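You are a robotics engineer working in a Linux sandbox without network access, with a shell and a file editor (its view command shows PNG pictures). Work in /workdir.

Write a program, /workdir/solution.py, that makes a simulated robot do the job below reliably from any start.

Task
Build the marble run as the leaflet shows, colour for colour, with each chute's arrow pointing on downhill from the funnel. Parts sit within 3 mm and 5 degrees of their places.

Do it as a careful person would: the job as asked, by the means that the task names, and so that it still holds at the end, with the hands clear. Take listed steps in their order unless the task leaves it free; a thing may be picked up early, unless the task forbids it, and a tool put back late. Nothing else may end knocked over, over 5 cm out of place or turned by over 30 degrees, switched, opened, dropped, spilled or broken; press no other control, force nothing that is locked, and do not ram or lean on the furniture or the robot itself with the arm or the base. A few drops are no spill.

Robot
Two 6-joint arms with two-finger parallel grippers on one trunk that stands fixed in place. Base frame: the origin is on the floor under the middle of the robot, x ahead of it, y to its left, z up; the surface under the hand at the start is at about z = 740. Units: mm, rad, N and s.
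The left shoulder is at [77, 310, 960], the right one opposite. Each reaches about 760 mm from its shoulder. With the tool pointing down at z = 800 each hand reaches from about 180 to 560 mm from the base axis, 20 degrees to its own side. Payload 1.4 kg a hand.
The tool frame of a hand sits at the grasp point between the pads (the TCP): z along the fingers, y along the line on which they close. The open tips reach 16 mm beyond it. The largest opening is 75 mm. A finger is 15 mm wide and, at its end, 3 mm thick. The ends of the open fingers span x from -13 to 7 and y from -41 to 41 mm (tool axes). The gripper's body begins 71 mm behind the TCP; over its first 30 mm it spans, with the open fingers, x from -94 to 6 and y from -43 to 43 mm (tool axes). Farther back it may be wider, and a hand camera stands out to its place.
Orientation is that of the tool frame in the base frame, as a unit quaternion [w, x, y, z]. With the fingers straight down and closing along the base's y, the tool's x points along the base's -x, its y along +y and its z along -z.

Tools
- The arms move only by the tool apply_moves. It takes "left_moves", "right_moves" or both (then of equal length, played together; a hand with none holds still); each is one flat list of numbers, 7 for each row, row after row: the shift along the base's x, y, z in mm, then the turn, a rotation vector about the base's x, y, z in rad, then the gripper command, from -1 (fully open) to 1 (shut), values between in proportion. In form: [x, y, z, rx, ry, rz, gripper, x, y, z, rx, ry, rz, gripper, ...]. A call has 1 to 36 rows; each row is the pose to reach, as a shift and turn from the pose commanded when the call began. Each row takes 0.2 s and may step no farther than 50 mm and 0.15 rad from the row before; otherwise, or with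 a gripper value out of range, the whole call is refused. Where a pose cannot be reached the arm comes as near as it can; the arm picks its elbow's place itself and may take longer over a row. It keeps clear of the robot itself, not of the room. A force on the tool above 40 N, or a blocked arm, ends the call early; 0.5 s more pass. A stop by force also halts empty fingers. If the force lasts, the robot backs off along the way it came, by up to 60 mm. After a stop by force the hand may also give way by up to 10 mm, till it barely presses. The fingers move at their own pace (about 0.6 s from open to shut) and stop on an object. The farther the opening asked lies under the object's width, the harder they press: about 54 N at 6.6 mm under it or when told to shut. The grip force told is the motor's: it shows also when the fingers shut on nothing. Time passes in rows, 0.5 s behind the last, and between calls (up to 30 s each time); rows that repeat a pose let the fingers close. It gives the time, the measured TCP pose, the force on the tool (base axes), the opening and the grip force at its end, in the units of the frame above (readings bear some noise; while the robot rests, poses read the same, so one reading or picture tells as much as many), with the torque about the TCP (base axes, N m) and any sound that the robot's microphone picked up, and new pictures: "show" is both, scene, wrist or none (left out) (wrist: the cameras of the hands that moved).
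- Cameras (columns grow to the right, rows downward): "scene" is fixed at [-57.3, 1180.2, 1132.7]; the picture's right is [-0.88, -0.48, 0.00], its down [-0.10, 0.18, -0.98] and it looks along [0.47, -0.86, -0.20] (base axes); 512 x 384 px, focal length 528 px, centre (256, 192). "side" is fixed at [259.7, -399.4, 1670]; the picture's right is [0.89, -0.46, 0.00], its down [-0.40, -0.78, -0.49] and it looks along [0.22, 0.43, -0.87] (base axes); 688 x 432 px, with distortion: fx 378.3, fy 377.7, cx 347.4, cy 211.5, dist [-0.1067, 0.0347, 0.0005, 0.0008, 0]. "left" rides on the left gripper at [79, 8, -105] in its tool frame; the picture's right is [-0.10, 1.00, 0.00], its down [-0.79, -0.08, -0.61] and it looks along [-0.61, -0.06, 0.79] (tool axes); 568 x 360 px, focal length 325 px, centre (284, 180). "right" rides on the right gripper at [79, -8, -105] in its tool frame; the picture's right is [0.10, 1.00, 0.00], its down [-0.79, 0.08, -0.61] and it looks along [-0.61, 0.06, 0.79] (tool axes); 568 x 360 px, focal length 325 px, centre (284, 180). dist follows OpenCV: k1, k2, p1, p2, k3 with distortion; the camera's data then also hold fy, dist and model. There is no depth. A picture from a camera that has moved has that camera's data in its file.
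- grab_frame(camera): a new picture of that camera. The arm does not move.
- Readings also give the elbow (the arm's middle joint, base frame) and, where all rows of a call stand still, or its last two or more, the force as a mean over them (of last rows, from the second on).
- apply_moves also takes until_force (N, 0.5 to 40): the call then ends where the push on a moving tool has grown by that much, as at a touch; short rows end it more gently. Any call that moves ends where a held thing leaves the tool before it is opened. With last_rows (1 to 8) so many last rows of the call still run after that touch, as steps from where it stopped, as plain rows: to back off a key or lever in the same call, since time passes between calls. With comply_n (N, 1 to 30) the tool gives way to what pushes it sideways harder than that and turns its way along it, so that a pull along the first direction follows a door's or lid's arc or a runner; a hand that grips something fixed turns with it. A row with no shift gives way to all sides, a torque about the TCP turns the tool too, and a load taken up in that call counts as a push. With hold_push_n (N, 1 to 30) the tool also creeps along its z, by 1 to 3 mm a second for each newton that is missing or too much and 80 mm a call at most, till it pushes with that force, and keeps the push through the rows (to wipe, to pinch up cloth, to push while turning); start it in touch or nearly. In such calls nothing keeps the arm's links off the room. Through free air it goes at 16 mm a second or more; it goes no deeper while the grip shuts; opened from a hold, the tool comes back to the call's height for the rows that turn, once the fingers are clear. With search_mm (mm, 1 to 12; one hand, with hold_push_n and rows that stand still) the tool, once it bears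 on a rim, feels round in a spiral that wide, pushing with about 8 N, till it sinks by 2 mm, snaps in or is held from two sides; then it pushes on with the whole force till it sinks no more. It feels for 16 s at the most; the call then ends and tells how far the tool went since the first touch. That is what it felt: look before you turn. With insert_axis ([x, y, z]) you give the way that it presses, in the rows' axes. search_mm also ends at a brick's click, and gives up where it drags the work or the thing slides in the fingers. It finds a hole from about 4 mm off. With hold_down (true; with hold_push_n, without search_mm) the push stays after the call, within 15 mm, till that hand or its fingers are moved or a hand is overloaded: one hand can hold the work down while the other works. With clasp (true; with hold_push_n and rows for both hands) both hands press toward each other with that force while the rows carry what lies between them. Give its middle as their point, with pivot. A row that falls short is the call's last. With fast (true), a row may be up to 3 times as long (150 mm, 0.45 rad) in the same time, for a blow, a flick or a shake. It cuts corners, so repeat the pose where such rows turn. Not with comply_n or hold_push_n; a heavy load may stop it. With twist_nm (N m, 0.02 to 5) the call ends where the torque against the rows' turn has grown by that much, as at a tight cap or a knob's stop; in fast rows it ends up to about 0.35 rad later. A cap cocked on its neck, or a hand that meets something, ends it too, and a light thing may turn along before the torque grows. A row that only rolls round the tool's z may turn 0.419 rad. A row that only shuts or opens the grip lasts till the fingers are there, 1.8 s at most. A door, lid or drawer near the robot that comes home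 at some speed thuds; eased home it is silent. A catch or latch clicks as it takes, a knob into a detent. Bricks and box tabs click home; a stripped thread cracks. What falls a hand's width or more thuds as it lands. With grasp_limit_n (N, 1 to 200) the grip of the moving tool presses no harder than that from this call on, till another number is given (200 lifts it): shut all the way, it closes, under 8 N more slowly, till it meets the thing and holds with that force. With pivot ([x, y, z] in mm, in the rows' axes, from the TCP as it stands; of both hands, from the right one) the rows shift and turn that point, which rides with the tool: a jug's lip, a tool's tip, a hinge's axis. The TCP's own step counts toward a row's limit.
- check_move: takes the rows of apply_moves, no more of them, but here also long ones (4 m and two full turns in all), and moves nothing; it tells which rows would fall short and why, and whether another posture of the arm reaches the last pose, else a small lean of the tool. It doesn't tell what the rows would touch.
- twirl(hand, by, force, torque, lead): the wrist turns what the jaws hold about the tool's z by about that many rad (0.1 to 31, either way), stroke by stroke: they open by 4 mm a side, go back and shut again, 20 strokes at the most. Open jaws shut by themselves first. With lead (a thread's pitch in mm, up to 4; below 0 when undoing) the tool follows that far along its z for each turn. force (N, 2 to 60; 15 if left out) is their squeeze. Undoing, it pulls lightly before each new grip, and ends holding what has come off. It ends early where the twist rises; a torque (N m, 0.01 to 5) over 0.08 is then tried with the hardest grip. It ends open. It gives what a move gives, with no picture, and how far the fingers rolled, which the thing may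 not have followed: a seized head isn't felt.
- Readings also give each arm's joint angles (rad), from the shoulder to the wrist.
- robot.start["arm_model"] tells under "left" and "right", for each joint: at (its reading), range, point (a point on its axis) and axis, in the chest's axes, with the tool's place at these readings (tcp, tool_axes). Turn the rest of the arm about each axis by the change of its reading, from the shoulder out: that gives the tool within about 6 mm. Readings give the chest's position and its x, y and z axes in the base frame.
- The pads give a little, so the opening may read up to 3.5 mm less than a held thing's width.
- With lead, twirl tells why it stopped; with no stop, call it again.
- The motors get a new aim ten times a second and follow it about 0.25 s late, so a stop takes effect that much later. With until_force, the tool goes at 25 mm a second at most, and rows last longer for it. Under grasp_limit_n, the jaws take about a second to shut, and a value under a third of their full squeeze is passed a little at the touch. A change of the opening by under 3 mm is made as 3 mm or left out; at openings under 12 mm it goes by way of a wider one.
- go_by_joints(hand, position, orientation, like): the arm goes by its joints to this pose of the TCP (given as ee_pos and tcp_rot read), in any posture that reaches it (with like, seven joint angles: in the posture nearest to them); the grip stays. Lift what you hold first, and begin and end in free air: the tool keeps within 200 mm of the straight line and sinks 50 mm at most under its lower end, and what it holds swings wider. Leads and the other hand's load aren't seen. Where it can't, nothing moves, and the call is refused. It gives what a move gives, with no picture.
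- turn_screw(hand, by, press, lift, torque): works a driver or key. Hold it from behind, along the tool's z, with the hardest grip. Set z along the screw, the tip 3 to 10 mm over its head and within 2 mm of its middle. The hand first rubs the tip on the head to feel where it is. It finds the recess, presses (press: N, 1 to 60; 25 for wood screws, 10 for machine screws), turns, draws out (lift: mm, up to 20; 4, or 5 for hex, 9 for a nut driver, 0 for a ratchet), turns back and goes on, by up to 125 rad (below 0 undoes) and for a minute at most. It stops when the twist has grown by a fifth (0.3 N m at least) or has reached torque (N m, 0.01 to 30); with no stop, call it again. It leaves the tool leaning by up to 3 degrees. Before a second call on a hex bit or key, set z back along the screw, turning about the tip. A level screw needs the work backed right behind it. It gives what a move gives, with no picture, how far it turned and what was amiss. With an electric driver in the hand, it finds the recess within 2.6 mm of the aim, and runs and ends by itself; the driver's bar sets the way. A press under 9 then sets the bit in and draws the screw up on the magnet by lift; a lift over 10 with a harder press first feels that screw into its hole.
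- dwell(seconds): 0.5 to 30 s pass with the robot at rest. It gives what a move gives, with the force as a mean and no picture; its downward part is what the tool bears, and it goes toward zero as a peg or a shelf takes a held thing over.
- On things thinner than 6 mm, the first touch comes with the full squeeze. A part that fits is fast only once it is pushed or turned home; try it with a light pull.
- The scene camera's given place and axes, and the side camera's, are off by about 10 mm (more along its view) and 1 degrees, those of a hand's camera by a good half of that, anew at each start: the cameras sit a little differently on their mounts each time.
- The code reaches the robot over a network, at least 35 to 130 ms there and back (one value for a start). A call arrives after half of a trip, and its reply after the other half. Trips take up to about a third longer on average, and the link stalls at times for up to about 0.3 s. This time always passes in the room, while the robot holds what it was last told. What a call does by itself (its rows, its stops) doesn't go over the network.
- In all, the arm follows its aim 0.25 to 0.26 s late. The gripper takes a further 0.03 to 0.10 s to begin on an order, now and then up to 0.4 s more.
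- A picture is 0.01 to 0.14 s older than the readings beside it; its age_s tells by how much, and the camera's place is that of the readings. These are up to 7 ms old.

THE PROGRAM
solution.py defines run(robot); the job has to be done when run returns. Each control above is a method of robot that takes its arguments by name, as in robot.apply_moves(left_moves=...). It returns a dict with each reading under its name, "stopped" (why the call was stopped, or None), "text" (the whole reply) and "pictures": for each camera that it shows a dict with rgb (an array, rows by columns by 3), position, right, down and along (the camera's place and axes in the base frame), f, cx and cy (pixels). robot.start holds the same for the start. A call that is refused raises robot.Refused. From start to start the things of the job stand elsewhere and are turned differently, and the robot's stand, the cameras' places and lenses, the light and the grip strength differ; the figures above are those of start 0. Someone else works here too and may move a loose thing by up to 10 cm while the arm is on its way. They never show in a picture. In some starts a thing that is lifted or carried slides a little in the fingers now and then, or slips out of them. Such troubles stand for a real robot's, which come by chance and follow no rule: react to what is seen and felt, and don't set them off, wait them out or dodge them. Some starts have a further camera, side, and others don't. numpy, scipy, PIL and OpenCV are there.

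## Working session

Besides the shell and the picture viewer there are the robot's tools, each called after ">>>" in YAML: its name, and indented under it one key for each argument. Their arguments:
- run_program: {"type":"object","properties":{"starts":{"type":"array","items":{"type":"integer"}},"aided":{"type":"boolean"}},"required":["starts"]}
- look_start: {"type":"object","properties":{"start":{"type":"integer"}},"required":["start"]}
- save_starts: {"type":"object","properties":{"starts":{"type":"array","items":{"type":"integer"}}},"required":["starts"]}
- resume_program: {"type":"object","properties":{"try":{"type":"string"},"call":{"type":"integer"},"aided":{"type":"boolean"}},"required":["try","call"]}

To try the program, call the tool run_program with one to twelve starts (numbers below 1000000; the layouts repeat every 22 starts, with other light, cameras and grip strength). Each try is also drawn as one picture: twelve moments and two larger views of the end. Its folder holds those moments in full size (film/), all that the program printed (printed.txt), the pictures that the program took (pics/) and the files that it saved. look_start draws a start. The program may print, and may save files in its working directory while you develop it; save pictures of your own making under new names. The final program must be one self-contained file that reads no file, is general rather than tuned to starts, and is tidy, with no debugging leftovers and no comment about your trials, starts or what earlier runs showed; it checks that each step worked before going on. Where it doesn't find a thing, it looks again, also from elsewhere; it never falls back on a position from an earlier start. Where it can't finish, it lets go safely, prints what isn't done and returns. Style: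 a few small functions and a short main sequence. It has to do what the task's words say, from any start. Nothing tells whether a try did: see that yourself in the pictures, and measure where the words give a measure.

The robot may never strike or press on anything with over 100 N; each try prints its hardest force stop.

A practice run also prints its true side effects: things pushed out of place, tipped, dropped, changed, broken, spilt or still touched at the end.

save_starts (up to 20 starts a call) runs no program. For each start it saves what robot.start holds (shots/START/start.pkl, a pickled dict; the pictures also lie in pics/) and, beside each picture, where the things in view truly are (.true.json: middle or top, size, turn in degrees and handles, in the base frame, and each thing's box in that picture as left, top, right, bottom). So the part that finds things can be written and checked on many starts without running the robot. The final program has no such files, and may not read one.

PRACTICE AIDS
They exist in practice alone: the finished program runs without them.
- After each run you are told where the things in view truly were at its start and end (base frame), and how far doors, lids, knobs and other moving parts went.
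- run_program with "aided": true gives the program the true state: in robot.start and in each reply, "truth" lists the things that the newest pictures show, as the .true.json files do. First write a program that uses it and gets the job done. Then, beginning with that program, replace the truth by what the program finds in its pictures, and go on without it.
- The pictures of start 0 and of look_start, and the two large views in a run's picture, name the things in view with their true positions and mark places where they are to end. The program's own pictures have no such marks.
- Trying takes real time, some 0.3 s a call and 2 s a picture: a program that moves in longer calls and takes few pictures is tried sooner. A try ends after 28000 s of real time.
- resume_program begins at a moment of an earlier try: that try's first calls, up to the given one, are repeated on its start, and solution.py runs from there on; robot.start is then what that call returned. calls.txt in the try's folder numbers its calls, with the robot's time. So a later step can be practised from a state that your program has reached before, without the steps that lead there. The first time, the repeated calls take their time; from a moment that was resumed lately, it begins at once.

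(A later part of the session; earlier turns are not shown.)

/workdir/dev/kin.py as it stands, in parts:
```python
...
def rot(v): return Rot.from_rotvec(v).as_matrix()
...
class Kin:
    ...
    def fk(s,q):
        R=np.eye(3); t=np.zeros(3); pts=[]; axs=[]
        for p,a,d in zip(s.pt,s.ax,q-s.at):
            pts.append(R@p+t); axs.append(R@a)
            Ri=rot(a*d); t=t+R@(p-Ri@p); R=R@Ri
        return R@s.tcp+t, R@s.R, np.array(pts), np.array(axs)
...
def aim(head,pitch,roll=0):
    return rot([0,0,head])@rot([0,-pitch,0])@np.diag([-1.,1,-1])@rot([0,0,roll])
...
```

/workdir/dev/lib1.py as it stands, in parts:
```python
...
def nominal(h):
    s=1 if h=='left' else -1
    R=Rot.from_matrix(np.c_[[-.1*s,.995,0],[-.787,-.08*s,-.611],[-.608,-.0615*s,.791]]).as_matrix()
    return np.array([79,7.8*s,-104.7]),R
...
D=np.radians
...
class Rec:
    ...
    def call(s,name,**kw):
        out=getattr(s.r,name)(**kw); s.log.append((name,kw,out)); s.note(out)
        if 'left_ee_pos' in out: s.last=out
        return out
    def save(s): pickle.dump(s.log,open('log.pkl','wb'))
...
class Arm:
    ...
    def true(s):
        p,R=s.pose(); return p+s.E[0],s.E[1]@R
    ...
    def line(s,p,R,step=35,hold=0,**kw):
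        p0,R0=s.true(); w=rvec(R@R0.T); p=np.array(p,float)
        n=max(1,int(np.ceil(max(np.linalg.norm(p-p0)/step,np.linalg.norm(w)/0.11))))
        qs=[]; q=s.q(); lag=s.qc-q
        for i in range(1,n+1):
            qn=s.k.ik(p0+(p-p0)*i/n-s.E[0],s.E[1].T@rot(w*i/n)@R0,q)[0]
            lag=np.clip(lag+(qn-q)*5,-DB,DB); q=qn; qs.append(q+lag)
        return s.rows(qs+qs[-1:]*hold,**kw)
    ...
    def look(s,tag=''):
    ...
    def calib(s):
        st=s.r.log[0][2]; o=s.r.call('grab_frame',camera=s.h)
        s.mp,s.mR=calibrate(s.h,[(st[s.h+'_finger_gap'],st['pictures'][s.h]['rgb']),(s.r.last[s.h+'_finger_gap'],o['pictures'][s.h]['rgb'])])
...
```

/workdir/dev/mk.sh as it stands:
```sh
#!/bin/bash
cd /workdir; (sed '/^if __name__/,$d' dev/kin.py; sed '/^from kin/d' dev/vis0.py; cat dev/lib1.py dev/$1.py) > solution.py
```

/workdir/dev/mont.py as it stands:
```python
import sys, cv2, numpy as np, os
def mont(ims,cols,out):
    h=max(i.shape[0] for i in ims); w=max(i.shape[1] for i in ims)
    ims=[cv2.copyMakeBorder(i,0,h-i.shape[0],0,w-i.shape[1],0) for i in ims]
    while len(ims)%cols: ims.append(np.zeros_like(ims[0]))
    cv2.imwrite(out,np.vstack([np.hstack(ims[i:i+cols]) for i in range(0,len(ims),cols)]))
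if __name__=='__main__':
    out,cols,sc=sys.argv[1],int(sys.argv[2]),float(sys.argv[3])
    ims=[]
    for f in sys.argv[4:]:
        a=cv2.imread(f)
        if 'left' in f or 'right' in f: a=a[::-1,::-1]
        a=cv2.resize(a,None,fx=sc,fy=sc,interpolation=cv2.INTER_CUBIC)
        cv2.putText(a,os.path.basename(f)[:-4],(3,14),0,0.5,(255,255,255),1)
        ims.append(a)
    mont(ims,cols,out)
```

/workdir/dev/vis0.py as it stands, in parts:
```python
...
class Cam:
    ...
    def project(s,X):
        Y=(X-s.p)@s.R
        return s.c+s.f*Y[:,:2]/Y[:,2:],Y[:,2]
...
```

>>> run_program:
  starts: [0]
  aided: true

```text
start 0: the program ran to its end; ended at 121 s after 131 calls; force stops 0; side effects: mr green1 is still touched; picture: runs/008_start0/film.png
truly, at the start (base frame, mm): marble run base middle [574.0, 42.0, 755.0], turned -95.0 degrees; red column middle [483.0, 208.0, 769.0], turned -56.0 degrees; red column middle [692.0, -102.0, 769.0], turned -77.0 degrees; red column middle [470.0, 402.0, 769.0], turned -125.0 degrees; blue column middle [470.0, -121.0, 769.0], turned -103.0 degrees; blue column middle [417.0, 285.0, 769.0], turned -98.0 degrees; yellow column middle [468.0, -290.0, 769.0], turned -98.0 degrees; green column middle [554.0, 213.0, 769.0], turned -90.0 degrees; orange chute middle [615.0, 252.0, 769.0], turned -82.0 degrees; purple chute middle [548.0, -204.0, 769.0], turned 96.0 degrees; teal chute middle [619.0, -158.0, 769.0], turned -82.0 degrees; yellow funnel middle [713.0, 284.0, 768.0], turned -110.0 degrees; pink turret middle [478.0, -214.0, 768.0], turned -77.0 degrees; pink turret middle [493.0, 284.0, 768.0], turned -65.0 degrees; pink turret middle [740.0, -203.0, 768.0], turned -61.0 degrees
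truly, at the end (base frame, mm): marble run base middle [576.0, 43.0, 755.0], turned -95.0 degrees; red column middle [483.0, 208.0, 769.0], turned -56.0 degrees; red column middle [692.0, -102.0, 769.0], turned -77.0 degrees; red column middle [470.0, 402.0, 769.0], turned -125.0 degrees; blue column middle [470.0, -121.0, 769.0], turned -103.0 degrees; blue column middle [417.0, 285.0, 769.0], turned -98.0 degrees; yellow column middle [468.0, -290.0, 769.0], turned -98.0 degrees; green column middle [526.0, 102.0, 822.0], turned -104.0 degrees; orange chute middle [615.0, 252.0, 769.0], turned -82.0 degrees; purple chute middle [548.0, -204.0, 769.0], turned 96.0 degrees; teal chute middle [619.0, -158.0, 769.0], turned -82.0 degrees; yellow funnel middle [713.0, 284.0, 768.0], turned -110.0 degrees; pink turret middle [478.0, -214.0, 768.0], turned -77.0 degrees; pink turret middle [493.0, 284.0, 768.0], turned -65.0 degrees; pink turret middle [740.0, -203.0, 768.0], turned -61.0 degrees; leaflet middle [923.0, 37.0, 873.0], turned -88.0 degrees
1.3] d [-12.7   1.1] [ -3.3   5.7   3.8 -16.4  -4.5  -2.1]
    fine [ 1.2 -1.3] -> [ 0.2 -0.1] d [-6.3 -3.7] [ 1.3 -0.8  1.9 -7.7 -0.   1.1]
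OFF [3.5 0. ] hover [ 3.  -2.6  3. ] down [ 5.  -3.6  0. ] tilt 1 base moved [0. 0. 0.] F [-2.3, -0.3, 7.6] slip [-0.1  0.1  0.2]
    up [ 4.  -2.6 33. ] marble run base [576.0, 42.0, 755.0] yaw -95.0 tilt 0 z [740.0, 770.0]
    fine [ 3.1 -0.1] -> [0.8 0.2] d [-11.4   5.6] [  0.5  -0.2   2.1 -12.    4.   -1.3]
    fine [0.8 0.2] -> [0.9 0.2] d [-2.6  2.5] [ 0.1 -0.3  0.5 -0.2  0.   0.1]
    fine [0.9 0.2] -> [0.9 0.2] d [-2.9  2.7] [-0.   0.2  0.1 -0.3  0.  -0. ]
OFF [-3.5  0. ] hover [-3.   1.4  3. ] down [ -0.    0.4 -10. ] tilt 0 base moved [-1.  0.  0.] F [0.7, 0.9, 1.8] slip [-2.5  0.1 -2.4]
    up [-2.   0.4 23. ] marble run base [575.0, 43.0, 755.0] yaw -95.0 tilt 0 z [740.0, 770.0]
    fine [ 3.7 -1.3] -> [ 1.2 -0.6] d [-15.2   0.8] [ -1.6  -0.1   1.7 -12.7  -3.4  -3.1]
    fine [ 1.2 -0.6] -> [ 1.1 -0.9] d [-5.2 -0.8] [-0.7  0.1  0.4 -0.6  0.2  1.3]
    fine [ 1.1 -0.9] -> [-0.6  0.3] d [-5.3 -2.4] [ 1.   0.3  1.1 -9.8 -0.4 -1.2]
OFF [0.  3.5] hover [-0.   2.4  4. ] down [-1.   0.4 -6. ] tilt 1 base moved [1. 0. 0.] F [-5.4, 2.1, 4.0] slip [0.8 0.7 1.7]
    up [-1.   1.4 30. ] marble run base [574.0, 44.0, 755.0] yaw -95.0 tilt 0 z [740.0, 770.0]
OFF [ 0.  -3.5] hover [ 2.  -1.6  7. ] down [ 1.  -1.6 -1. ] tilt 1 base moved [ 3. -1.  0.] F [-1.2, 0.6, 6.4] slip [-0.3 -0.4 -0.3]
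    up [ 2.  -1.6 31. ] marble run base [576.0, 43.0, 755.0] yaw -95.0 tilt 0 z [740.0, 770.0]
    fine [ 3.4 -2.9] -> [ 1.1 -0.1] d [-16.7  -7.3] [  0.4   1.3   0.6 -14.6  -9.1  -3.8]
    fine [ 1.1 -0.1] -> [ 1.2 -0.1] d [-4.1  1.8] [ 0.1 -0.1  0.6 -0.5  0.   0.1]
    fine [ 1.2 -0.1] -> [-0.5  0.5] d [-4.4  2. ] [ 1.4 -0.   1.1 -8.6  3.6 -2. ]
OFF [2. 0.] hover [ 2.  -2.6  4. ] down [-0.   0.4 -2. ] tilt 1 base moved [ 3. -2.  0.] F [-0.5, 0.2, 6.2] slip [ 1.1  0.5 -0.4]
    up [ 3.  -1.6 30. ] marble run base [578.0, 41.0, 755.0] yaw -95.0 tilt 0 z [740.0, 770.0]
    fine [ 2.6 -2.7] -> [0.8 0.7] d [-13.4  -7.8] [  2.   -0.3   1.5 -13.7  -7.    1.6]
    fine [0.8 0.7] -> [ 0.1 -0.9] d [-1.8  4.9] [-1.2  1.3 -2.9  3.3  5.6 -0.6]
    fine [ 0.1 -0.9] -> [0.8 0.3] d [-1.7 -4. ] [ 2.1 -0.9  2.6 -2.6 -1.4  0.1]
OFF [0. 2.] hover [-0.   1.4  5. ] down [ -0.    0.4 -10. ] tilt 1 base moved [-1.  1.  0.] F [-1.5, 0.1, 3.4] slip [-1.5  0.3 -2.3]
    up [-2.   1.4 23. ] marble run base [576.0, 43.0, 755.0] yaw -95.0 tilt 0 z [740.0, 770.0]
```

```bash
cd /workdir && cat runs/008_start0/printed.txt
```

```text
left mount [ 8.2 -0.6 -6.6] [-0.2  0.2 -0.9] score 0.84
  look survey tcp [418.5 277.8 997.5] moved by [-3.1  0.2  2.5] E [-3.1  0.2  2.5] [ 2.1 -0.5 -2.1] 755 mad 0.55
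  look over tcp [551.9 214.8 865.7] moved by [ 0.9  1.6 -2.1] E [-2.2  1.8  0.4] [ 2.5 -0.6 -1.4] 566 mad 0.41
  look near tcp [549.1 213.3 824.2] moved by [ 0.3 -0.9 -0.2] E [-1.9  1.   0.2] [ 2.5 -0.7 -1.7] 684 mad 0.46
  look at tcp [549.1 213.1 769.8] moved by [0.  0.5 0.5] E [-1.9  1.5  0.8] [ 2.6 -0.8 -1.7] 485 mad 0.43
   gripped t 14.0 tcp [551.6 214.3 772.4] F [2.6, -1.4, -0.7] T [0.07, -0.05, 0.03] gap 34.7 54.5 lag [ -2.2 -21.1  12.5 -12.3  -5.7   2.6]
  look lifted tcp [550.3 212.3 871.8] moved by [-0.9 -1.8 -2.4] E [-2.8 -0.4 -1.7] [ 2.5 -1.  -1.8] 576 mad 0.43
   held green column [554.0, 212.0, 871.0] yaw -90.0 tilt 0 z [841.0, 900.0]
  look above tcp [517.5 105.6 825.2] moved by [1.2 2.3 1.1] E [-1.5  2.  -0.6] [ 2.5 -1.5 -1.4] 797 mad 0.57
    fine [ 1.3 -1.7] -> [-2.1  0.1] d [-7.4 -5.5] [-0.9  2.8 -5.  -9.5 -4.3 -0.1]
    fine [-2.1  0.1] -> [0.6 0.4] d [ 7.6 -3.7] [ 1.4 -1.1  1.7  7.3 -3.7 -1.4]
    fine [0.6 0.4] -> [ 0.5 -0.8] d [-1.4  3.3] [-0.2  1.9 -2.4  4.1  5.8  0.3]
OFF [7. 0.] hover [ 6.  -1.6  4. ] down [10.  -3.6  0. ] tilt 1 base moved [0. 0. 0.] F [-0.4, -0.7, 5.4] slip [ 0.7 -0.4 -0.3]
    up [ 9.  -2.6 33. ] marble run base [574.0, 42.0, 755.0] yaw -95.0 tilt 0 z [740.0, 770.0]
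    fine [ 2.8 -0.4] -> [ 2.9 -0.4] d [-10.7   3.9] [ 0.1 -0.3  0.5 -0.2  0.   0.1]
    fine [ 2.9 -0.4] -> [ 2.9 -0.4] d [-11.1   4.1] [ 0. -0.  0.  0. -0.  0.]
    fine [ 2.9 -0.4] -> [ 3.  -0.4] d [-11.1   4.1] [ 0.1 -0.3  0.5 -0.2  0.   0.1]
OFF [-7.  0.] hover [-8.   1.4  6. ] down [-5.   0.4  0. ] tilt 1 base moved [0. 0. 0.] F [0.3, 0.7, 6.1] slip [-1.4  1.6 -2.4]
    up [-6.  -0.6 33. ] marble run base [574.0, 42.0, 755.0] yaw -95.0 tilt 0 z [740.0, 770.0]
    fine [0.6 0.6] -> [-0.9 -1.8] d [-1.3  3.8] [-2.3  4.4 -1.6 -2.5  7.3 -2.2]
    fine [-0.9 -1.8] -> [-1.9 -0.1] d [  0.6 -10.2] [-0.6 -0.2 -0.2 -5.8 -8.5 -2.7]
    fine [-1.9 -0.1] -> [-0.2  0.1] d [ 6.7 -4.1] [ 0.4  0.5  0.2  5.3 -3.3 -0.4]
OFF [0. 7.] hover [-0.   4.4  7. ] down [2.  4.4 0. ] tilt 1 base moved [0. 0. 0.] F [-3.4, 0.8, 7.3] slip [ 1.   0.7 -0.8]
    up [ 2.   4.4 32. ] marble run base [574.0, 42.0, 755.0] yaw -95.0 tilt 0 z [740.0, 770.0]
    fine [ 2.1 -0.4] -> [ 1.2 -0. ] d [-8.3  2.4] [ 0.   1.7 -3.1 -0.4  0.4 -0.1]
    fine [ 1.2 -0. ] -> [1.1 0.1] d [-4.4  2.1] [ 0.1  0.2 -0.9  0.6  0.1  0.1]
    fine [1.1 0.1] -> [1.1 0.2] d [-3.8  2.4] [ 0.2  1.1  0.3 -1.4  0.1  0.2]
OFF [5. 0.] hover [5.  1.4 5. ] down [ 9.  -0.6  0. ] tilt 1 base moved [0. 0. 0.] F [-3.7, 2.2, 6.4] slip [ 0.6  0.2 -0.1]
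    up [ 8.   0.4 31. ] marble run base [574.0, 42.0, 755.0] yaw -95.0 tilt 0 z [740.0, 770.0]
    fine [ 1.1 -0. ] -> [ 1.8 -0.2] d [-3.9  2. ] [-0.   4.9  0.8 -2.  -0.9  0.2]
    fine [ 1.8 -0.2] -> [1.3 0.2] d [-6.7  2.9] [-0.3  0.2  0.  -2.7 -0.5  4. ]
    fine [1.3 0.2] -> [1.4 0.2] d [-4.1  3.7] [ 0.1 -0.1  0.6 -0.5  0.   0.1]
OFF [-5.  0.] hover [-6.  -0.6  7. ] down [-4.  -1.6  0. ] tilt 1 base moved [0. 0. 0.] F [3.1, 0.0, 5.3] slip [ 1.1 -0.1 -1.3]
    up [-5.  -1.6 33. ] marble run base [574.0, 42.0, 755.0] yaw -95.0 tilt 0 z [740.0, 770.0]
    fine [-0.5 -1.1] -> [-0.5 -1. ] d [-0.1 -6.4] [ 0.3 -1.2  3.2 -4.5  0.5 -0.1]
    fine [-0.5 -1. ] -> [-0.6 -1. ] d [ 0.4 -6. ] [-0.1  0.3 -0.5  0.2 -0.  -0.1]
    fine [-0.6 -1. ] -> [-0.6 -1.1] d [ 0.8 -6.2] [-0.2 -0.3  0.1  0.2 -0.1 -0.2]
OFF [0. 5.] hover [1.  3.4 7. ] down [ 1.   1.4 -1. ] tilt 1 base moved [1. 0. 0.] F [0.1, 0.1, 7.4] slip [ 0.9 -0.3 -0.5]
    up [ 1.   2.4 32. ] marble run base [575.0, 43.0, 755.0] yaw -95.0 tilt 0 z [740.0, 770.0]
    fine [ 1.1 -0.9] -> [1.9 2.2] d [-5.5 -2.1] [ 3.6  0.6 -0.5 -2.  -5.4  5.3]
    fine [1.9 2.2] -> [-0.5  0.6] d [-3.1 14.5] [ 0.6  0.1 -0.2 -5.7 14.8  1.9]
    fine [-0.5  0.6] -> [-0.3  0.9] d [2.9 1.7] [ 1.8 -0.1 -0.1  0.7  2.3 -1. ]
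OFF [ 0. -5.] hover [ 2.  -3.6  5. ] down [ 5.  -4.6  0. ] tilt 1 base moved [ 1. -1.  0.] F [2.5, -0.3, 5.8] slip [-0.1  0.1 -0.4]
    up [ 5.  -4.6 33. ] marble run base [576.0, 42.0, 755.0] yaw -95.0 tilt 0 z [740.0, 770.0]
    fine [ 3.1 -1. ] -> [ 1.2 -1.3] d [-12.7   1.1] [ -3.3   5.7   3.8 -16.4  -4.5  -2.1]
    fine [ 1.2 -1.3] -> [ 0.2 -0.1] d [-6.3 -3.7] [ 1.3 -0.8  1.9 -7.7 -0.   1.1]
OFF [3.5 0. ] hover [ 3.  -2.6  3. ] down [ 5.  -3.6  0. ] tilt 1 base moved [0. 0. 0.] F [-2.3, -0.3, 7.6] slip [-0.1  0.1  0.2]
    up [ 4.  -2.6 33. ] marble run base [576.0, 42.0, 755.0] yaw -95.0 tilt 0 z [740.0, 770.0]
    fine [ 3.1 -0.1] -> [0.8 0.2] d [-11.4   5.6] [  0.5  -0.2   2.1 -12.    4.   -1.3]
    fine [0.8 0.2] -> [0.9 0.2] d [-2.6  2.5] [ 0.1 -0.3  0.5 -0.2  0.   0.1]
    fine [0.9 0.2] -> [0.9 0.2] d [-2.9  2.7] [-0.   0.2  0.1 -0.3  0.  -0. ]
OFF [-3.5  0. ] hover [-3.   1.4  3. ] down [ -0.    0.4 -10. ] tilt 0 base moved [-1.  0.  0.] F [0.7, 0.9, 1.8] slip [-2.5  0.1 -2.4]
    up [-2.   0.4 23. ] marble run base [575.0, 43.0, 755.0] yaw -95.0 tilt 0 z [740.0, 770.0]
    fine [ 3.7 -1.3] -> [ 1.2 -0.6] d [-15.2   0.8] [ -1.6  -0.1   1.7 -12.7  -3.4  -3.1]
    fine [ 1.2 -0.6] -> [ 1.1 -0.9] d [-5.2 -0.8] [-0.7  0.1  0.4 -0.6  0.2  1.3]
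    fine [ 1.1 -0.9] -> [-0.6  0.3] d [-5.3 -2.4] [ 1.   0.3  1.1 -9.8 -0.4 -1.2]
OFF [0.  3.5] hover [-0.   2.4  4. ] down [-1.   0.4 -6. ] tilt 1 base moved [1. 0. 0.] F [-5.4, 2.1, 4.0] slip [0.8 0.7 1.7]
    up [-1.   1.4 30. ] marble run base [574.0, 44.0, 755.0] yaw -95.0 tilt 0 z [740.0, 770.0]
OFF [ 0.  -3.5] hover [ 2.  -1.6  7. ] down [ 1.  -1.6 -1. ] tilt 1 base moved [ 3. -1.  0.] F [-1.2, 0.6, 6.4] slip [-0.3 -0.4 -0.3]
    up [ 2.  -1.6 31. ] marble run base [576.0, 43.0, 755.0] yaw -95.0 tilt 0 z [740.0, 770.0]
    fine [ 3.4 -2.9] -> [ 1.1 -0.1] d [-16.7  -7.3] [  0.4   1.3   0.6 -14.6  -9.1  -3.8]
    fine [ 1.1 -0.1] -> [ 1.2 -0.1] d [-4.1  1.8] [ 0.1 -0.1  0.6 -0.5  0.   0.1]
    fine [ 1.2 -0.1] -> [-0.5  0.5] d [-4.4  2. ] [ 1.4 -0.   1.1 -8.6  3.6 -2. ]
OFF [2. 0.] hover [ 2.  -2.6  4. ] down [-0.   0.4 -2. ] tilt 1 base moved [ 3. -2.  0.] F [-0.5, 0.2, 6.2] slip [ 1.1  0.5 -0.4]
    up [ 3.  -1.6 30. ] marble run base [578.0, 41.0, 755.0] yaw -95.0 tilt 0 z [740.0, 770.0]
    fine [ 2.6 -2.7] -> [0.8 0.7] d [-13.4  -7.8] [  2.   -0.3   1.5 -13.7  -7.    1.6]
    fine [0.8 0.7] -> [ 0.1 -0.9] d [-1.8  4.9] [-1.2  1.3 -2.9  3.3  5.6 -0.6]
    fine [ 0.1 -0.9] -> [0.8 0.3] d [-1.7 -4. ] [ 2.1 -0.9  2.6 -2.6 -1.4  0.1]
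OFF [0. 2.] hover [-0.   1.4  5. ] down [ -0.    0.4 -10. ] tilt 1 base moved [-1.  1.  0.] F [-1.5, 0.1, 3.4] slip [-1.5  0.3 -2.3]
    up [-2.   1.4 23. ] marble run base [576.0, 43.0, 755.0] yaw -95.0 tilt 0 z [740.0, 770.0]
```

```bash
cd /workdir && cat > dev/e6.py <<'E'
def run(robot):
    r=Rec(robot)
    try:
        a=Arm(r,'right'); a.line([420,-280,1000],aim(0,D(20)),hold=2); a.calib(); a.look('survey')
        a.g=-0.5
        for pitch,x in ((80,620),(68,620),(58,620),(40,580),(0,440)):
            R=aim(D(-8),D(pitch)); p=np.array([x,-440,900.]); a.line(p,R); cam=R@a.mp
            z0=740+max(16,-cam[2])+45; p[2]=z0; a.line(p,R,step=20,hold=1)
            try: a.look('low')
            except Exception as e: print(e)
            for k in range(1,12):
                p[2]=z0-5*k; a.line(p,R,step=3); pt,Rt=a.true()
                print(pitch,'want',p[2].round(1),'tcp',pt,'cam z %.1f'%(pt+Rt@a.mp)[2],'nom cam z %.1f'%(pt+Rt@nominal(a.h)[0])[2],'tip z %.1f'%(pt+Rt@[4.7,0,15.4])[2],'pitch %.1f'%np.degrees(np.arccos(-Rt[2,2])),r.last['right_wrist_force'],r.last['right_ft_torque'])
                if r.last['right_wrist_force'][2]>9: break
            r.call('grab_frame',camera='scene')
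            p[2]=900; a.line(p,R)
    finally:
        r.save()
E
dev/mk.sh e6
```

```text
(no output)
```

>>> run_program:
  starts: [0]
  aided: true

```text
start 0: the program crashed; ended at 16 s after 17 calls; force stops 0; side effects: none; picture: runs/009_start0/film.png
truly, at the start (base frame, mm): marble run base middle [574.0, 42.0, 755.0], turned -95.0 degrees; red column middle [483.0, 208.0, 769.0], turned -56.0 degrees; red column middle [692.0, -102.0, 769.0], turned -77.0 degrees; red column middle [470.0, 402.0, 769.0], turned -125.0 degrees; blue column middle [470.0, -121.0, 769.0], turned -103.0 degrees; blue column middle [417.0, 285.0, 769.0], turned -98.0 degrees; yellow column middle [468.0, -290.0, 769.0], turned -98.0 degrees; green column middle [554.0, 213.0, 769.0], turned -90.0 degrees; orange chute middle [615.0, 252.0, 769.0], turned -82.0 degrees; purple chute middle [548.0, -204.0, 769.0], turned 96.0 degrees; teal chute middle [619.0, -158.0, 769.0], turned -82.0 degrees; yellow funnel middle [713.0, 284.0, 768.0], turned -110.0 degrees; pink turret middle [478.0, -214.0, 768.0], turned -77.0 degrees; pink turret middle [493.0, 284.0, 768.0], turned -65.0 degrees; pink turret middle [740.0, -203.0, 768.0], turned -61.0 degrees
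truly, at the end (base frame, mm): marble run base middle [574.0, 42.0, 755.0], turned -95.0 degrees; red column middle [483.0, 208.0, 769.0], turned -56.0 degrees; red column middle [692.0, -102.0, 769.0], turned -77.0 degrees; red column middle [470.0, 402.0, 769.0], turned -125.0 degrees; blue column middle [470.0, -121.0, 769.0], turned -103.0 degrees; blue column middle [417.0, 285.0, 769.0], turned -98.0 degrees; yellow column middle [468.0, -290.0, 769.0], turned -98.0 degrees; green column middle [554.0, 213.0, 769.0], turned -90.0 degrees; orange chute middle [615.0, 252.0, 769.0], turned -82.0 degrees; purple chute middle [548.0, -204.0, 769.0], turned 96.0 degrees; teal chute middle [619.0, -158.0, 769.0], turned -82.0 degrees; yellow funnel middle [713.0, 284.0, 768.0], turned -110.0 degrees; pink turret middle [478.0, -214.0, 768.0], turned -77.0 degrees; pink turret middle [493.0, 284.0, 768.0], turned -65.0 degrees; pink turret middle [740.0, -203.0, 768.0], turned -61.0 degrees; pack of cards middle [1030.0, -450.0, 749.0], turned -78.0 degrees
right mount [ 1.6  1.7 -4.3] [0.3 0.4 0.3] score 0.79
  look survey tcp [ 418.9 -281.3 1000.6] moved by [-1.5  0.6 -0.2] E [-1.5  0.6 -0.2] [ 0.4  0.  -3. ] 548 mad 0.37
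OpenCV(4.12.0) /io/opencv/modules/imgproc/src/imgwarp.cpp:1703: error: (-215:Assertion failed) !_map1.empty() in function 'remap'

80 want 840.4 tcp [ 620.3 -438.1  839.1] cam z 779.1 nom cam z 779.9 tip z 831.8 pitch 79.8 [-3.5, 1.0, 5.2] [0.01, 0.13, -0.04]
80 want 835.4 tcp [ 619.7 -441.6  833. ] cam z 773.3 nom cam z 774.1 tip z 825.6 pitch 79.7 [-4.1, 2.7, 3.7] [0.06, 0.06, -0.01]
80 want 830.4 tcp [ 620.5 -437.8  829. ] cam z 768.8 nom cam z 769.6 tip z 821.7 pitch 79.9 [-2.4, 0.1, 2.6] [-0.04, 0.05, -0.01]
80 want 825.4 tcp [ 619.8 -441.3  822.8] cam z 763.0 nom cam z 763.7 tip z 815.4 pitch 79.7 [-2.5, 1.8, 4.0] [-0.05, 0.07, 0.06]
80 want 820.4 tcp [ 620.1 -438.9  818.4] cam z 758.4 nom cam z 759.2 tip z 811.1 pitch 79.8 [-4.2, 0.4, 3.8] [-0.02, 0.23, 0.08]
80 want 815.4 tcp [ 621.3 -441.6  819.1] cam z 758.2 nom cam z 759.0 tip z 811.9 pitch 80.2 [-5.5, 2.9, 4.6] [0.0, 0.38, 0.03]
80 want 810.4 tcp [ 623.7 -438.9  819.8] cam z 757.9 nom cam z 758.8 tip z 812.7 pitch 80.7 [-6.4, -0.3, 9.0] [0.12, 1.13, 0.08]
80 want 805.4 tcp [ 623.5 -442.9  821.2] cam z 757.8 nom cam z 758.7 tip z 814.3 pitch 81.5 [-7.7, 3.0, 12.5] [0.17, 1.72, -0.04]
Traceback (most recent call last):
  File "solution.py", line 339, in run
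    p[2]=900; a.line(p,R)
              ~~~~~~^^^^^
  File "solution.py", line 266, in line
    return s.rows(qs+qs[-1:]*hold,**kw)
           ~~~~~~^^^^^^^^^^^^^^^^^^^^^^
  File "solution.py", line 249, in rows
    o=s.r.call('apply_moves',**{s.h+'_moves':[float(v) for v in rows]},**kw); s.qc=qs[-1]; s.r.log[-1]+=(s.qc,)
  File "solution.py", line 231, in call
    out=getattr(s.r,name)(**kw); s.log.append((name,kw,out)); s.note(out)
Refused: row 1 steps farther than a row can; nothing moved
```

```bash
cd /workdir && cat runs/009_start0/printed.txt | cut -c1-150
```

```text
right mount [ 1.6  1.7 -4.3] [0.3 0.4 0.3] score 0.79
  look survey tcp [ 418.9 -281.3 1000.6] moved by [-1.5  0.6 -0.2] E [-1.5  0.6 -0.2] [ 0.4  0.  -3. ] 548 mad 0.37
OpenCV(4.12.0) /io/opencv/modules/imgproc/src/imgwarp.cpp:1703: error: (-215:Assertion failed) !_map1.empty() in function 'remap'

80 want 840.4 tcp [ 620.3 -438.1  839.1] cam z 779.1 nom cam z 779.9 tip z 831.8 pitch 79.8 [-3.5, 1.0, 5.2] [0.01, 0.13, -0.04]
80 want 835.4 tcp [ 619.7 -441.6  833. ] cam z 773.3 nom cam z 774.1 tip z 825.6 pitch 79.7 [-4.1, 2.7, 3.7] [0.06, 0.06, -0.01]
80 want 830.4 tcp [ 620.5 -437.8  829. ] cam z 768.8 nom cam z 769.6 tip z 821.7 pitch 79.9 [-2.4, 0.1, 2.6] [-0.04, 0.05, -0.01]
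80 want 825.4 tcp [ 619.8 -441.3  822.8] cam z 763.0 nom cam z 763.7 tip z 815.4 pitch 79.7 [-2.5, 1.8, 4.0] [-0.05, 0.07, 0.06]
80 want 820.4 tcp [ 620.1 -438.9  818.4] cam z 758.4 nom cam z 759.2 tip z 811.1 pitch 79.8 [-4.2, 0.4, 3.8] [-0.02, 0.23, 0.08]
80 want 815.4 tcp [ 621.3 -441.6  819.1] cam z 758.2 nom cam z 759.0 tip z 811.9 pitch 80.2 [-5.5, 2.9, 4.6] [0.0, 0.38, 0.03]
80 want 810.4 tcp [ 623.7 -438.9  819.8] cam z 757.9 nom cam z 758.8 tip z 812.7 pitch 80.7 [-6.4, -0.3, 9.0] [0.12, 1.13, 0.08]
80 want 805.4 tcp [ 623.5 -442.9  821.2] cam z 757.8 nom cam z 758.7 tip z 814.3 pitch 81.5 [-7.7, 3.0, 12.5] [0.17, 1.72, -0.04]
Traceback (most recent call last):
  File "solution.py", line 339, in run
    p[2]=900; a.line(p,R)
              ~~~~~~^^^^^
  File "solution.py", line 266, in line
    return s.rows(qs+qs[-1:]*hold,**kw)
           ~~~~~~^^^^^^^^^^^^^^^^^^^^^^
  File "solution.py", line 249, in rows
    o=s.r.call('apply_moves',**{s.h+'_moves':[float(v) for v in rows]},**kw); s.qc=qs[-1]; s.r.log[-1]+=(s.qc,)
  File "solution.py", line 231, in call
    out=getattr(s.r,name)(**kw); s.log.append((name,kw,out)); s.note(out)
Refused: row 1 steps farther than a row can; nothing moved
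```

```bash
cd /workdir && cat > dev/lay.py <<'E'
import sys; sys.path.insert(0,'dev')
from kin import *
import json,glob
def layout(s):
    th={}
    for f in sorted(glob.glob(f'shots/{s}/pics/*.true.json')):
        d=json.load(open(f)); d=d if isinstance(d,list) else d['things']
        for t in d: th[(t['name'],tuple(t['centre']))]=t
    return list(th.values())
if __name__=='__main__':
  for s in range(22):
    T=layout(s); b=[t for t in T if 'base' in t['name']][0]
    r=lambda p:(round(np.hypot(p[0]-60,p[1]-300)),round(np.hypot(p[0]-60,p[1]+300)))
    so={c:np.array(b['centre'])+rot([0,0,np.radians(b['yaw'])])@[x,y,0] for c,(x,y) in dict(red=(-55,55),blue=(55,55),yel=(55,-55),grn=(-55,-55)).items()}
    far=lambda n:max([t for t in T if t['name']==n],key=lambda t:t['centre'][0])['centre']
    f=lambda p:'(%d,%d) %d'%(p[0],p[1],min(r(p)))
    print(s,len(T),'base',b['centre'][:2],b['yaw'],'red',r(so['red']),'blue',r(so['blue']),'| col',f(far('red column')),'tur',f(far('pink turret')),'fun',f(far('yellow funnel')))
  st=pickle.load(open('shots/0/start.pkl','rb')); np.set_printoptions(precision=3,suppress=True)
  k=Kin(st,'right'); print(*k.fk(np.array([0,0,np.pi/2,np.pi/2,np.pi/2,0])),k.lim,sep='\n'); print(st['arm_model']['right'])
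E
python3 dev/lay.py; ls runs/003_start0/pics | grep png | tr '\n' ' '
```

```text
0 15 base [574.0, 42.0] -95.0 red (610, 695) blue (647, 631) | col (692,-102) 662 tur (740,-203) 687 fun (713,284) 653
1 15 base [603.0, 48.0] -114.0 red (655, 721) blue (657, 634) | col (737,-120) 701 tur (733,-198) 681 fun (730,249) 672
2 15 base [609.0, 53.0] -110.0 red (655, 730) blue (663, 647) | col (689,-108) 658 tur (747,-218) 692 fun (694,280) 634
3 15 base [571.0, 51.0] -91.0 red (600, 697) blue (642, 637) | col (723,21) 719 tur (701,-218) 646 fun (723,270) 664
4 15 base [569.0, 44.0] -79.0 red (585, 687) blue (647, 647) | col (602,-103) 577 tur (724,-227) 668 fun (685,271) 626
5 15 base [592.0, -7.0] -94.0 red (644, 684) blue (688, 628) | col (684,-181) 635 tur (683,-248) 625 fun (709,202) 656
6 15 base [626.0, 50.0] -110.0 red (673, 743) blue (679, 661) | col (749,-110) 715 tur (772,-194) 720 fun (700,277) 640
7 15 base [546.0, 67.0] -99.0 red (580, 687) blue (609, 613) | col (692,-113) 659 tur (753,-189) 702 fun (708,234) 651
8 15 base [590.0, 24.0] -89.0 red (624, 697) blue (673, 645) | col (750,-21) 744 tur (764,-168) 716 fun (721,204) 668
9 15 base [631.0, 60.0] -96.0 red (660, 752) blue (689, 689) | col (716,-87) 690 tur (738,-221) 683 fun (708,256) 649
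10 15 base [580.0, 50.0] -69.0 red (580, 694) blue (655, 671) | col (694,-130) 656 tur (704,-220) 649 fun (718,243) 660
11 15 base [570.0, 57.0] -80.0 red (583, 696) blue (642, 653) | col (689,-93) 662 tur (712,-224) 656 fun (706,225) 650
12 15 base [560.0, 50.0] -96.0 red (595, 688) blue (631, 621) | col (703,-107) 671 tur (724,-181) 675 fun (731,162) 685
13 15 base [619.0, 19.0] -83.0 red (645, 716) blue (702, 677) | col (712,-142) 671 tur (690,-277) 630 fun (683,231) 627
14 15 base [612.0, 59.0] -74.0 red (615, 728) blue (680, 698) | col (722,-105) 690 tur (744,-203) 691 fun (728,284) 668
15 15 base [531.0, -100.0] -77.0 red (612, 577) blue (695, 560) | col (709,-245) 651 tur (656,-343) 598 fun (661,106) 632
16 15 base [563.0, 45.0] -72.0 red (569, 679) blue (642, 651) | col (737,-93) 708 tur (687,-245) 629 fun (707,265) 648
17 15 base [609.0, 50.0] -109.0 red (655, 728) blue (665, 647) | col (690,-129) 653 tur (702,-247) 644 fun (760,249) 702
18 15 base [604.0, 16.0] -86.0 red (636, 703) blue (690, 658) | col (683,-131) 646 tur (665,-301) 605 fun (731,199) 679
19 15 base [546.0, 60.0] -80.0 red (559, 679) blue (619, 634) | col (716,-130) 678 tur (691,-221) 636 fun (702,292) 642
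20 15 base [541.0, 52.0] -87.0 red (566, 672) blue (617, 617) | col (706,-111) 673 tur (709,-235) 652 fun (771,240) 714
21 15 base [586.0, -17.0] -82.0 red (627, 669) blue (692, 634) | col (731,-120) 695 tur (744,-191) 693 fun (713,239) 656
[ 281.004 -300.194 1043.635]
[[-1.  0.  0.]
 [ 0.  1. -0.]
 [-0. -0. -1.]]
[[  60.    -300.2    919.   ]
 [  79.954 -300.187  959.9  ]
 [  80.067 -300.187 1223.923]
 [ 325.01  -300.143 1283.923]
 [ 364.545 -300.213 1209.868]
 [ 324.986 -300.188 1174.617]]
[[ 0.  0.  1.]
 [ 0.  1.  0.]
 [ 0.  1. -0.]
 [ 0.  1. -0.]
 [-1.  0.  0.]
 [-0. -0. -1.]]
[[-2.583  3.019]
 [-1.536  2.059]
 [ 0.035  3.054]
 [-1.536  1.536]
 [ 0.035  3.107]
 [-2.059  2.059]]
{'at': [0.32585, 0.2974, 0.0, 1.5783, 1.25699, 1.56067, 0.32306], 'range': [[-2.58309, 3.01942], [-1.53589, 2.05949], [0.0, 0.0], [0.03491, 3.05433], [-1.53589, 1.53589], [0.03491, 3.10669], [-2.05949, 2.05949]], 'point': [[60.0, -300.0, -40.9], [78.9, -293.6, 0.0], [78.9, -293.6, 0.0], [152.3, -268.8, 252.4], [390.7, -188.2, 236.1], [428.8, -175.4, 162.4], [391.5, -187.6, 126.8]], 'axis': [[0.0, 0.0, 1.0], [-0.3201, 0.9474, 0.0], [0.0, 0.0, 0.0], [-0.3201, 0.9474, 0.0], [-0.3201, 0.9474, 0.0], [-0.9474, -0.32, -0.0089], [0.0052, 0.0124, -0.9999]], 'slides': [False, False, False, False, False, False, False], 'tcp': [348.2, -186.1, -4.4], 'tool_axes': [[-1.0, -0.0027, -0.0053], [-0.0028, 0.9999, 0.0124], [0.0052, 0.0124, -0.9999]]}
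000_left.png 000_right.png 000_scene.png 000_side.png 001_right.png 001_scene.png 002_right.png 003_right.png 004_right.png 005_right.png 006_right.png 008_right.png 008_scene.png 009_right.png 009_scene.png 011_left.png 012_left.png 014_left.png 014_scene.png 015_left.png 015_scene.png 016_left.png 016_scene.png 017_left.png 017_scene.png 018_left.png 018_scene.png 019_left.png 019_scene.png 
```

```bash
cd /workdir && python3 dev/mont.py tmp/m.png 3 1 runs/003_start0/pics/{002_right,003_right,004_right,005_right,012_left,014_left,015_left,016_left,017_left}.png
```

```text
(no output)
```

View /workdir/tmp/m.png

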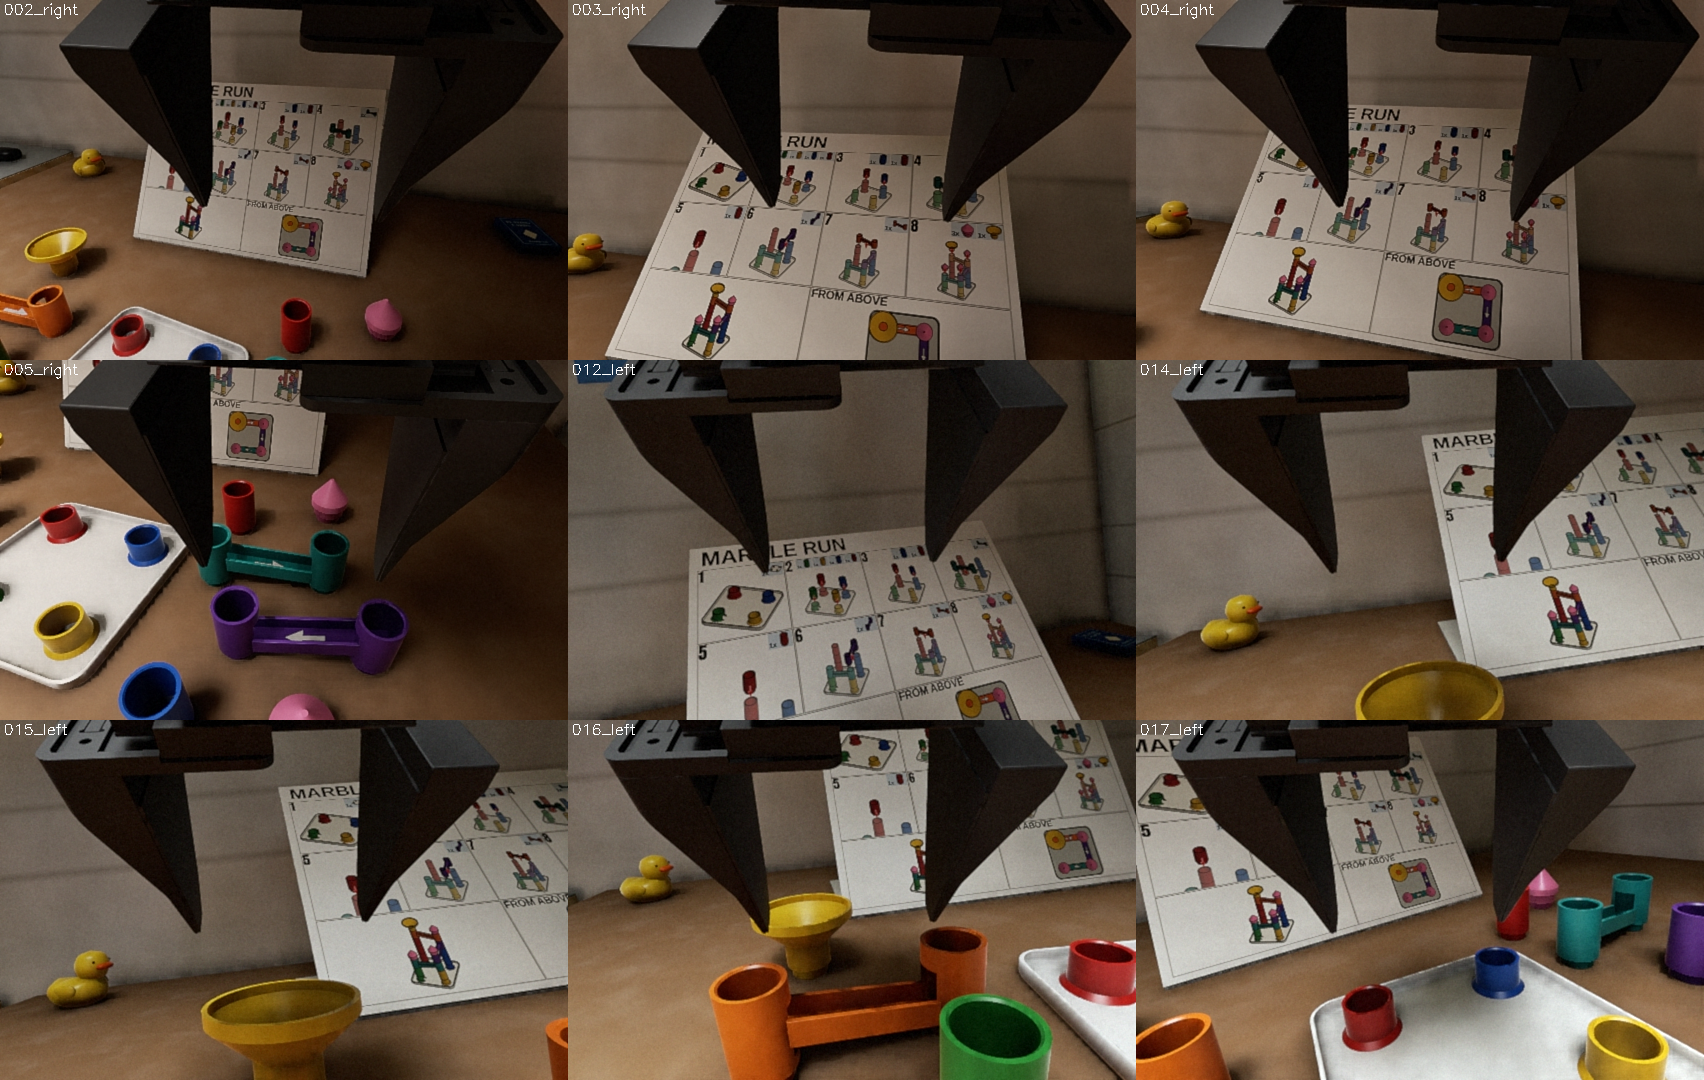

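```bash
cd /workdir && python3 - <<'E'
import sys; sys.path.insert(0,'dev')
import cv2,pickle,numpy as np
from mont import mont
from vis0 import *
ims=[]
for s in range(40):
    st=pickle.load(open(f'shots/{s}/start.pkl','rb')); c=Cam(st['pictures']['scene'])
    for h in ('left','right'):
        X=np.array([st['pictures'][h]['position']])+[50,0,0]; u,z=c.project(X); u=u[0].astype(int)
        if z[0]<800 and 70<u[0]<440 and 70<u[1]<310: ims.append((z[0],cv2.resize((255*(c.rgb/255)**.6).astype(np.uint8)[u[1]-70:u[1]+70,u[0]-70:u[0]+70,::-1],None,fx=4,fy=4,interpolation=cv2.INTER_CUBIC)))
ims.sort(key=lambda a:a[0]); print([round(a[0]) for a in ims]); mont([a[1] for a in ims[:3]],3,'tmp/m.png')
E
```

```text
[432, 446, 449, 455, 471, 730, 772, 781]
```

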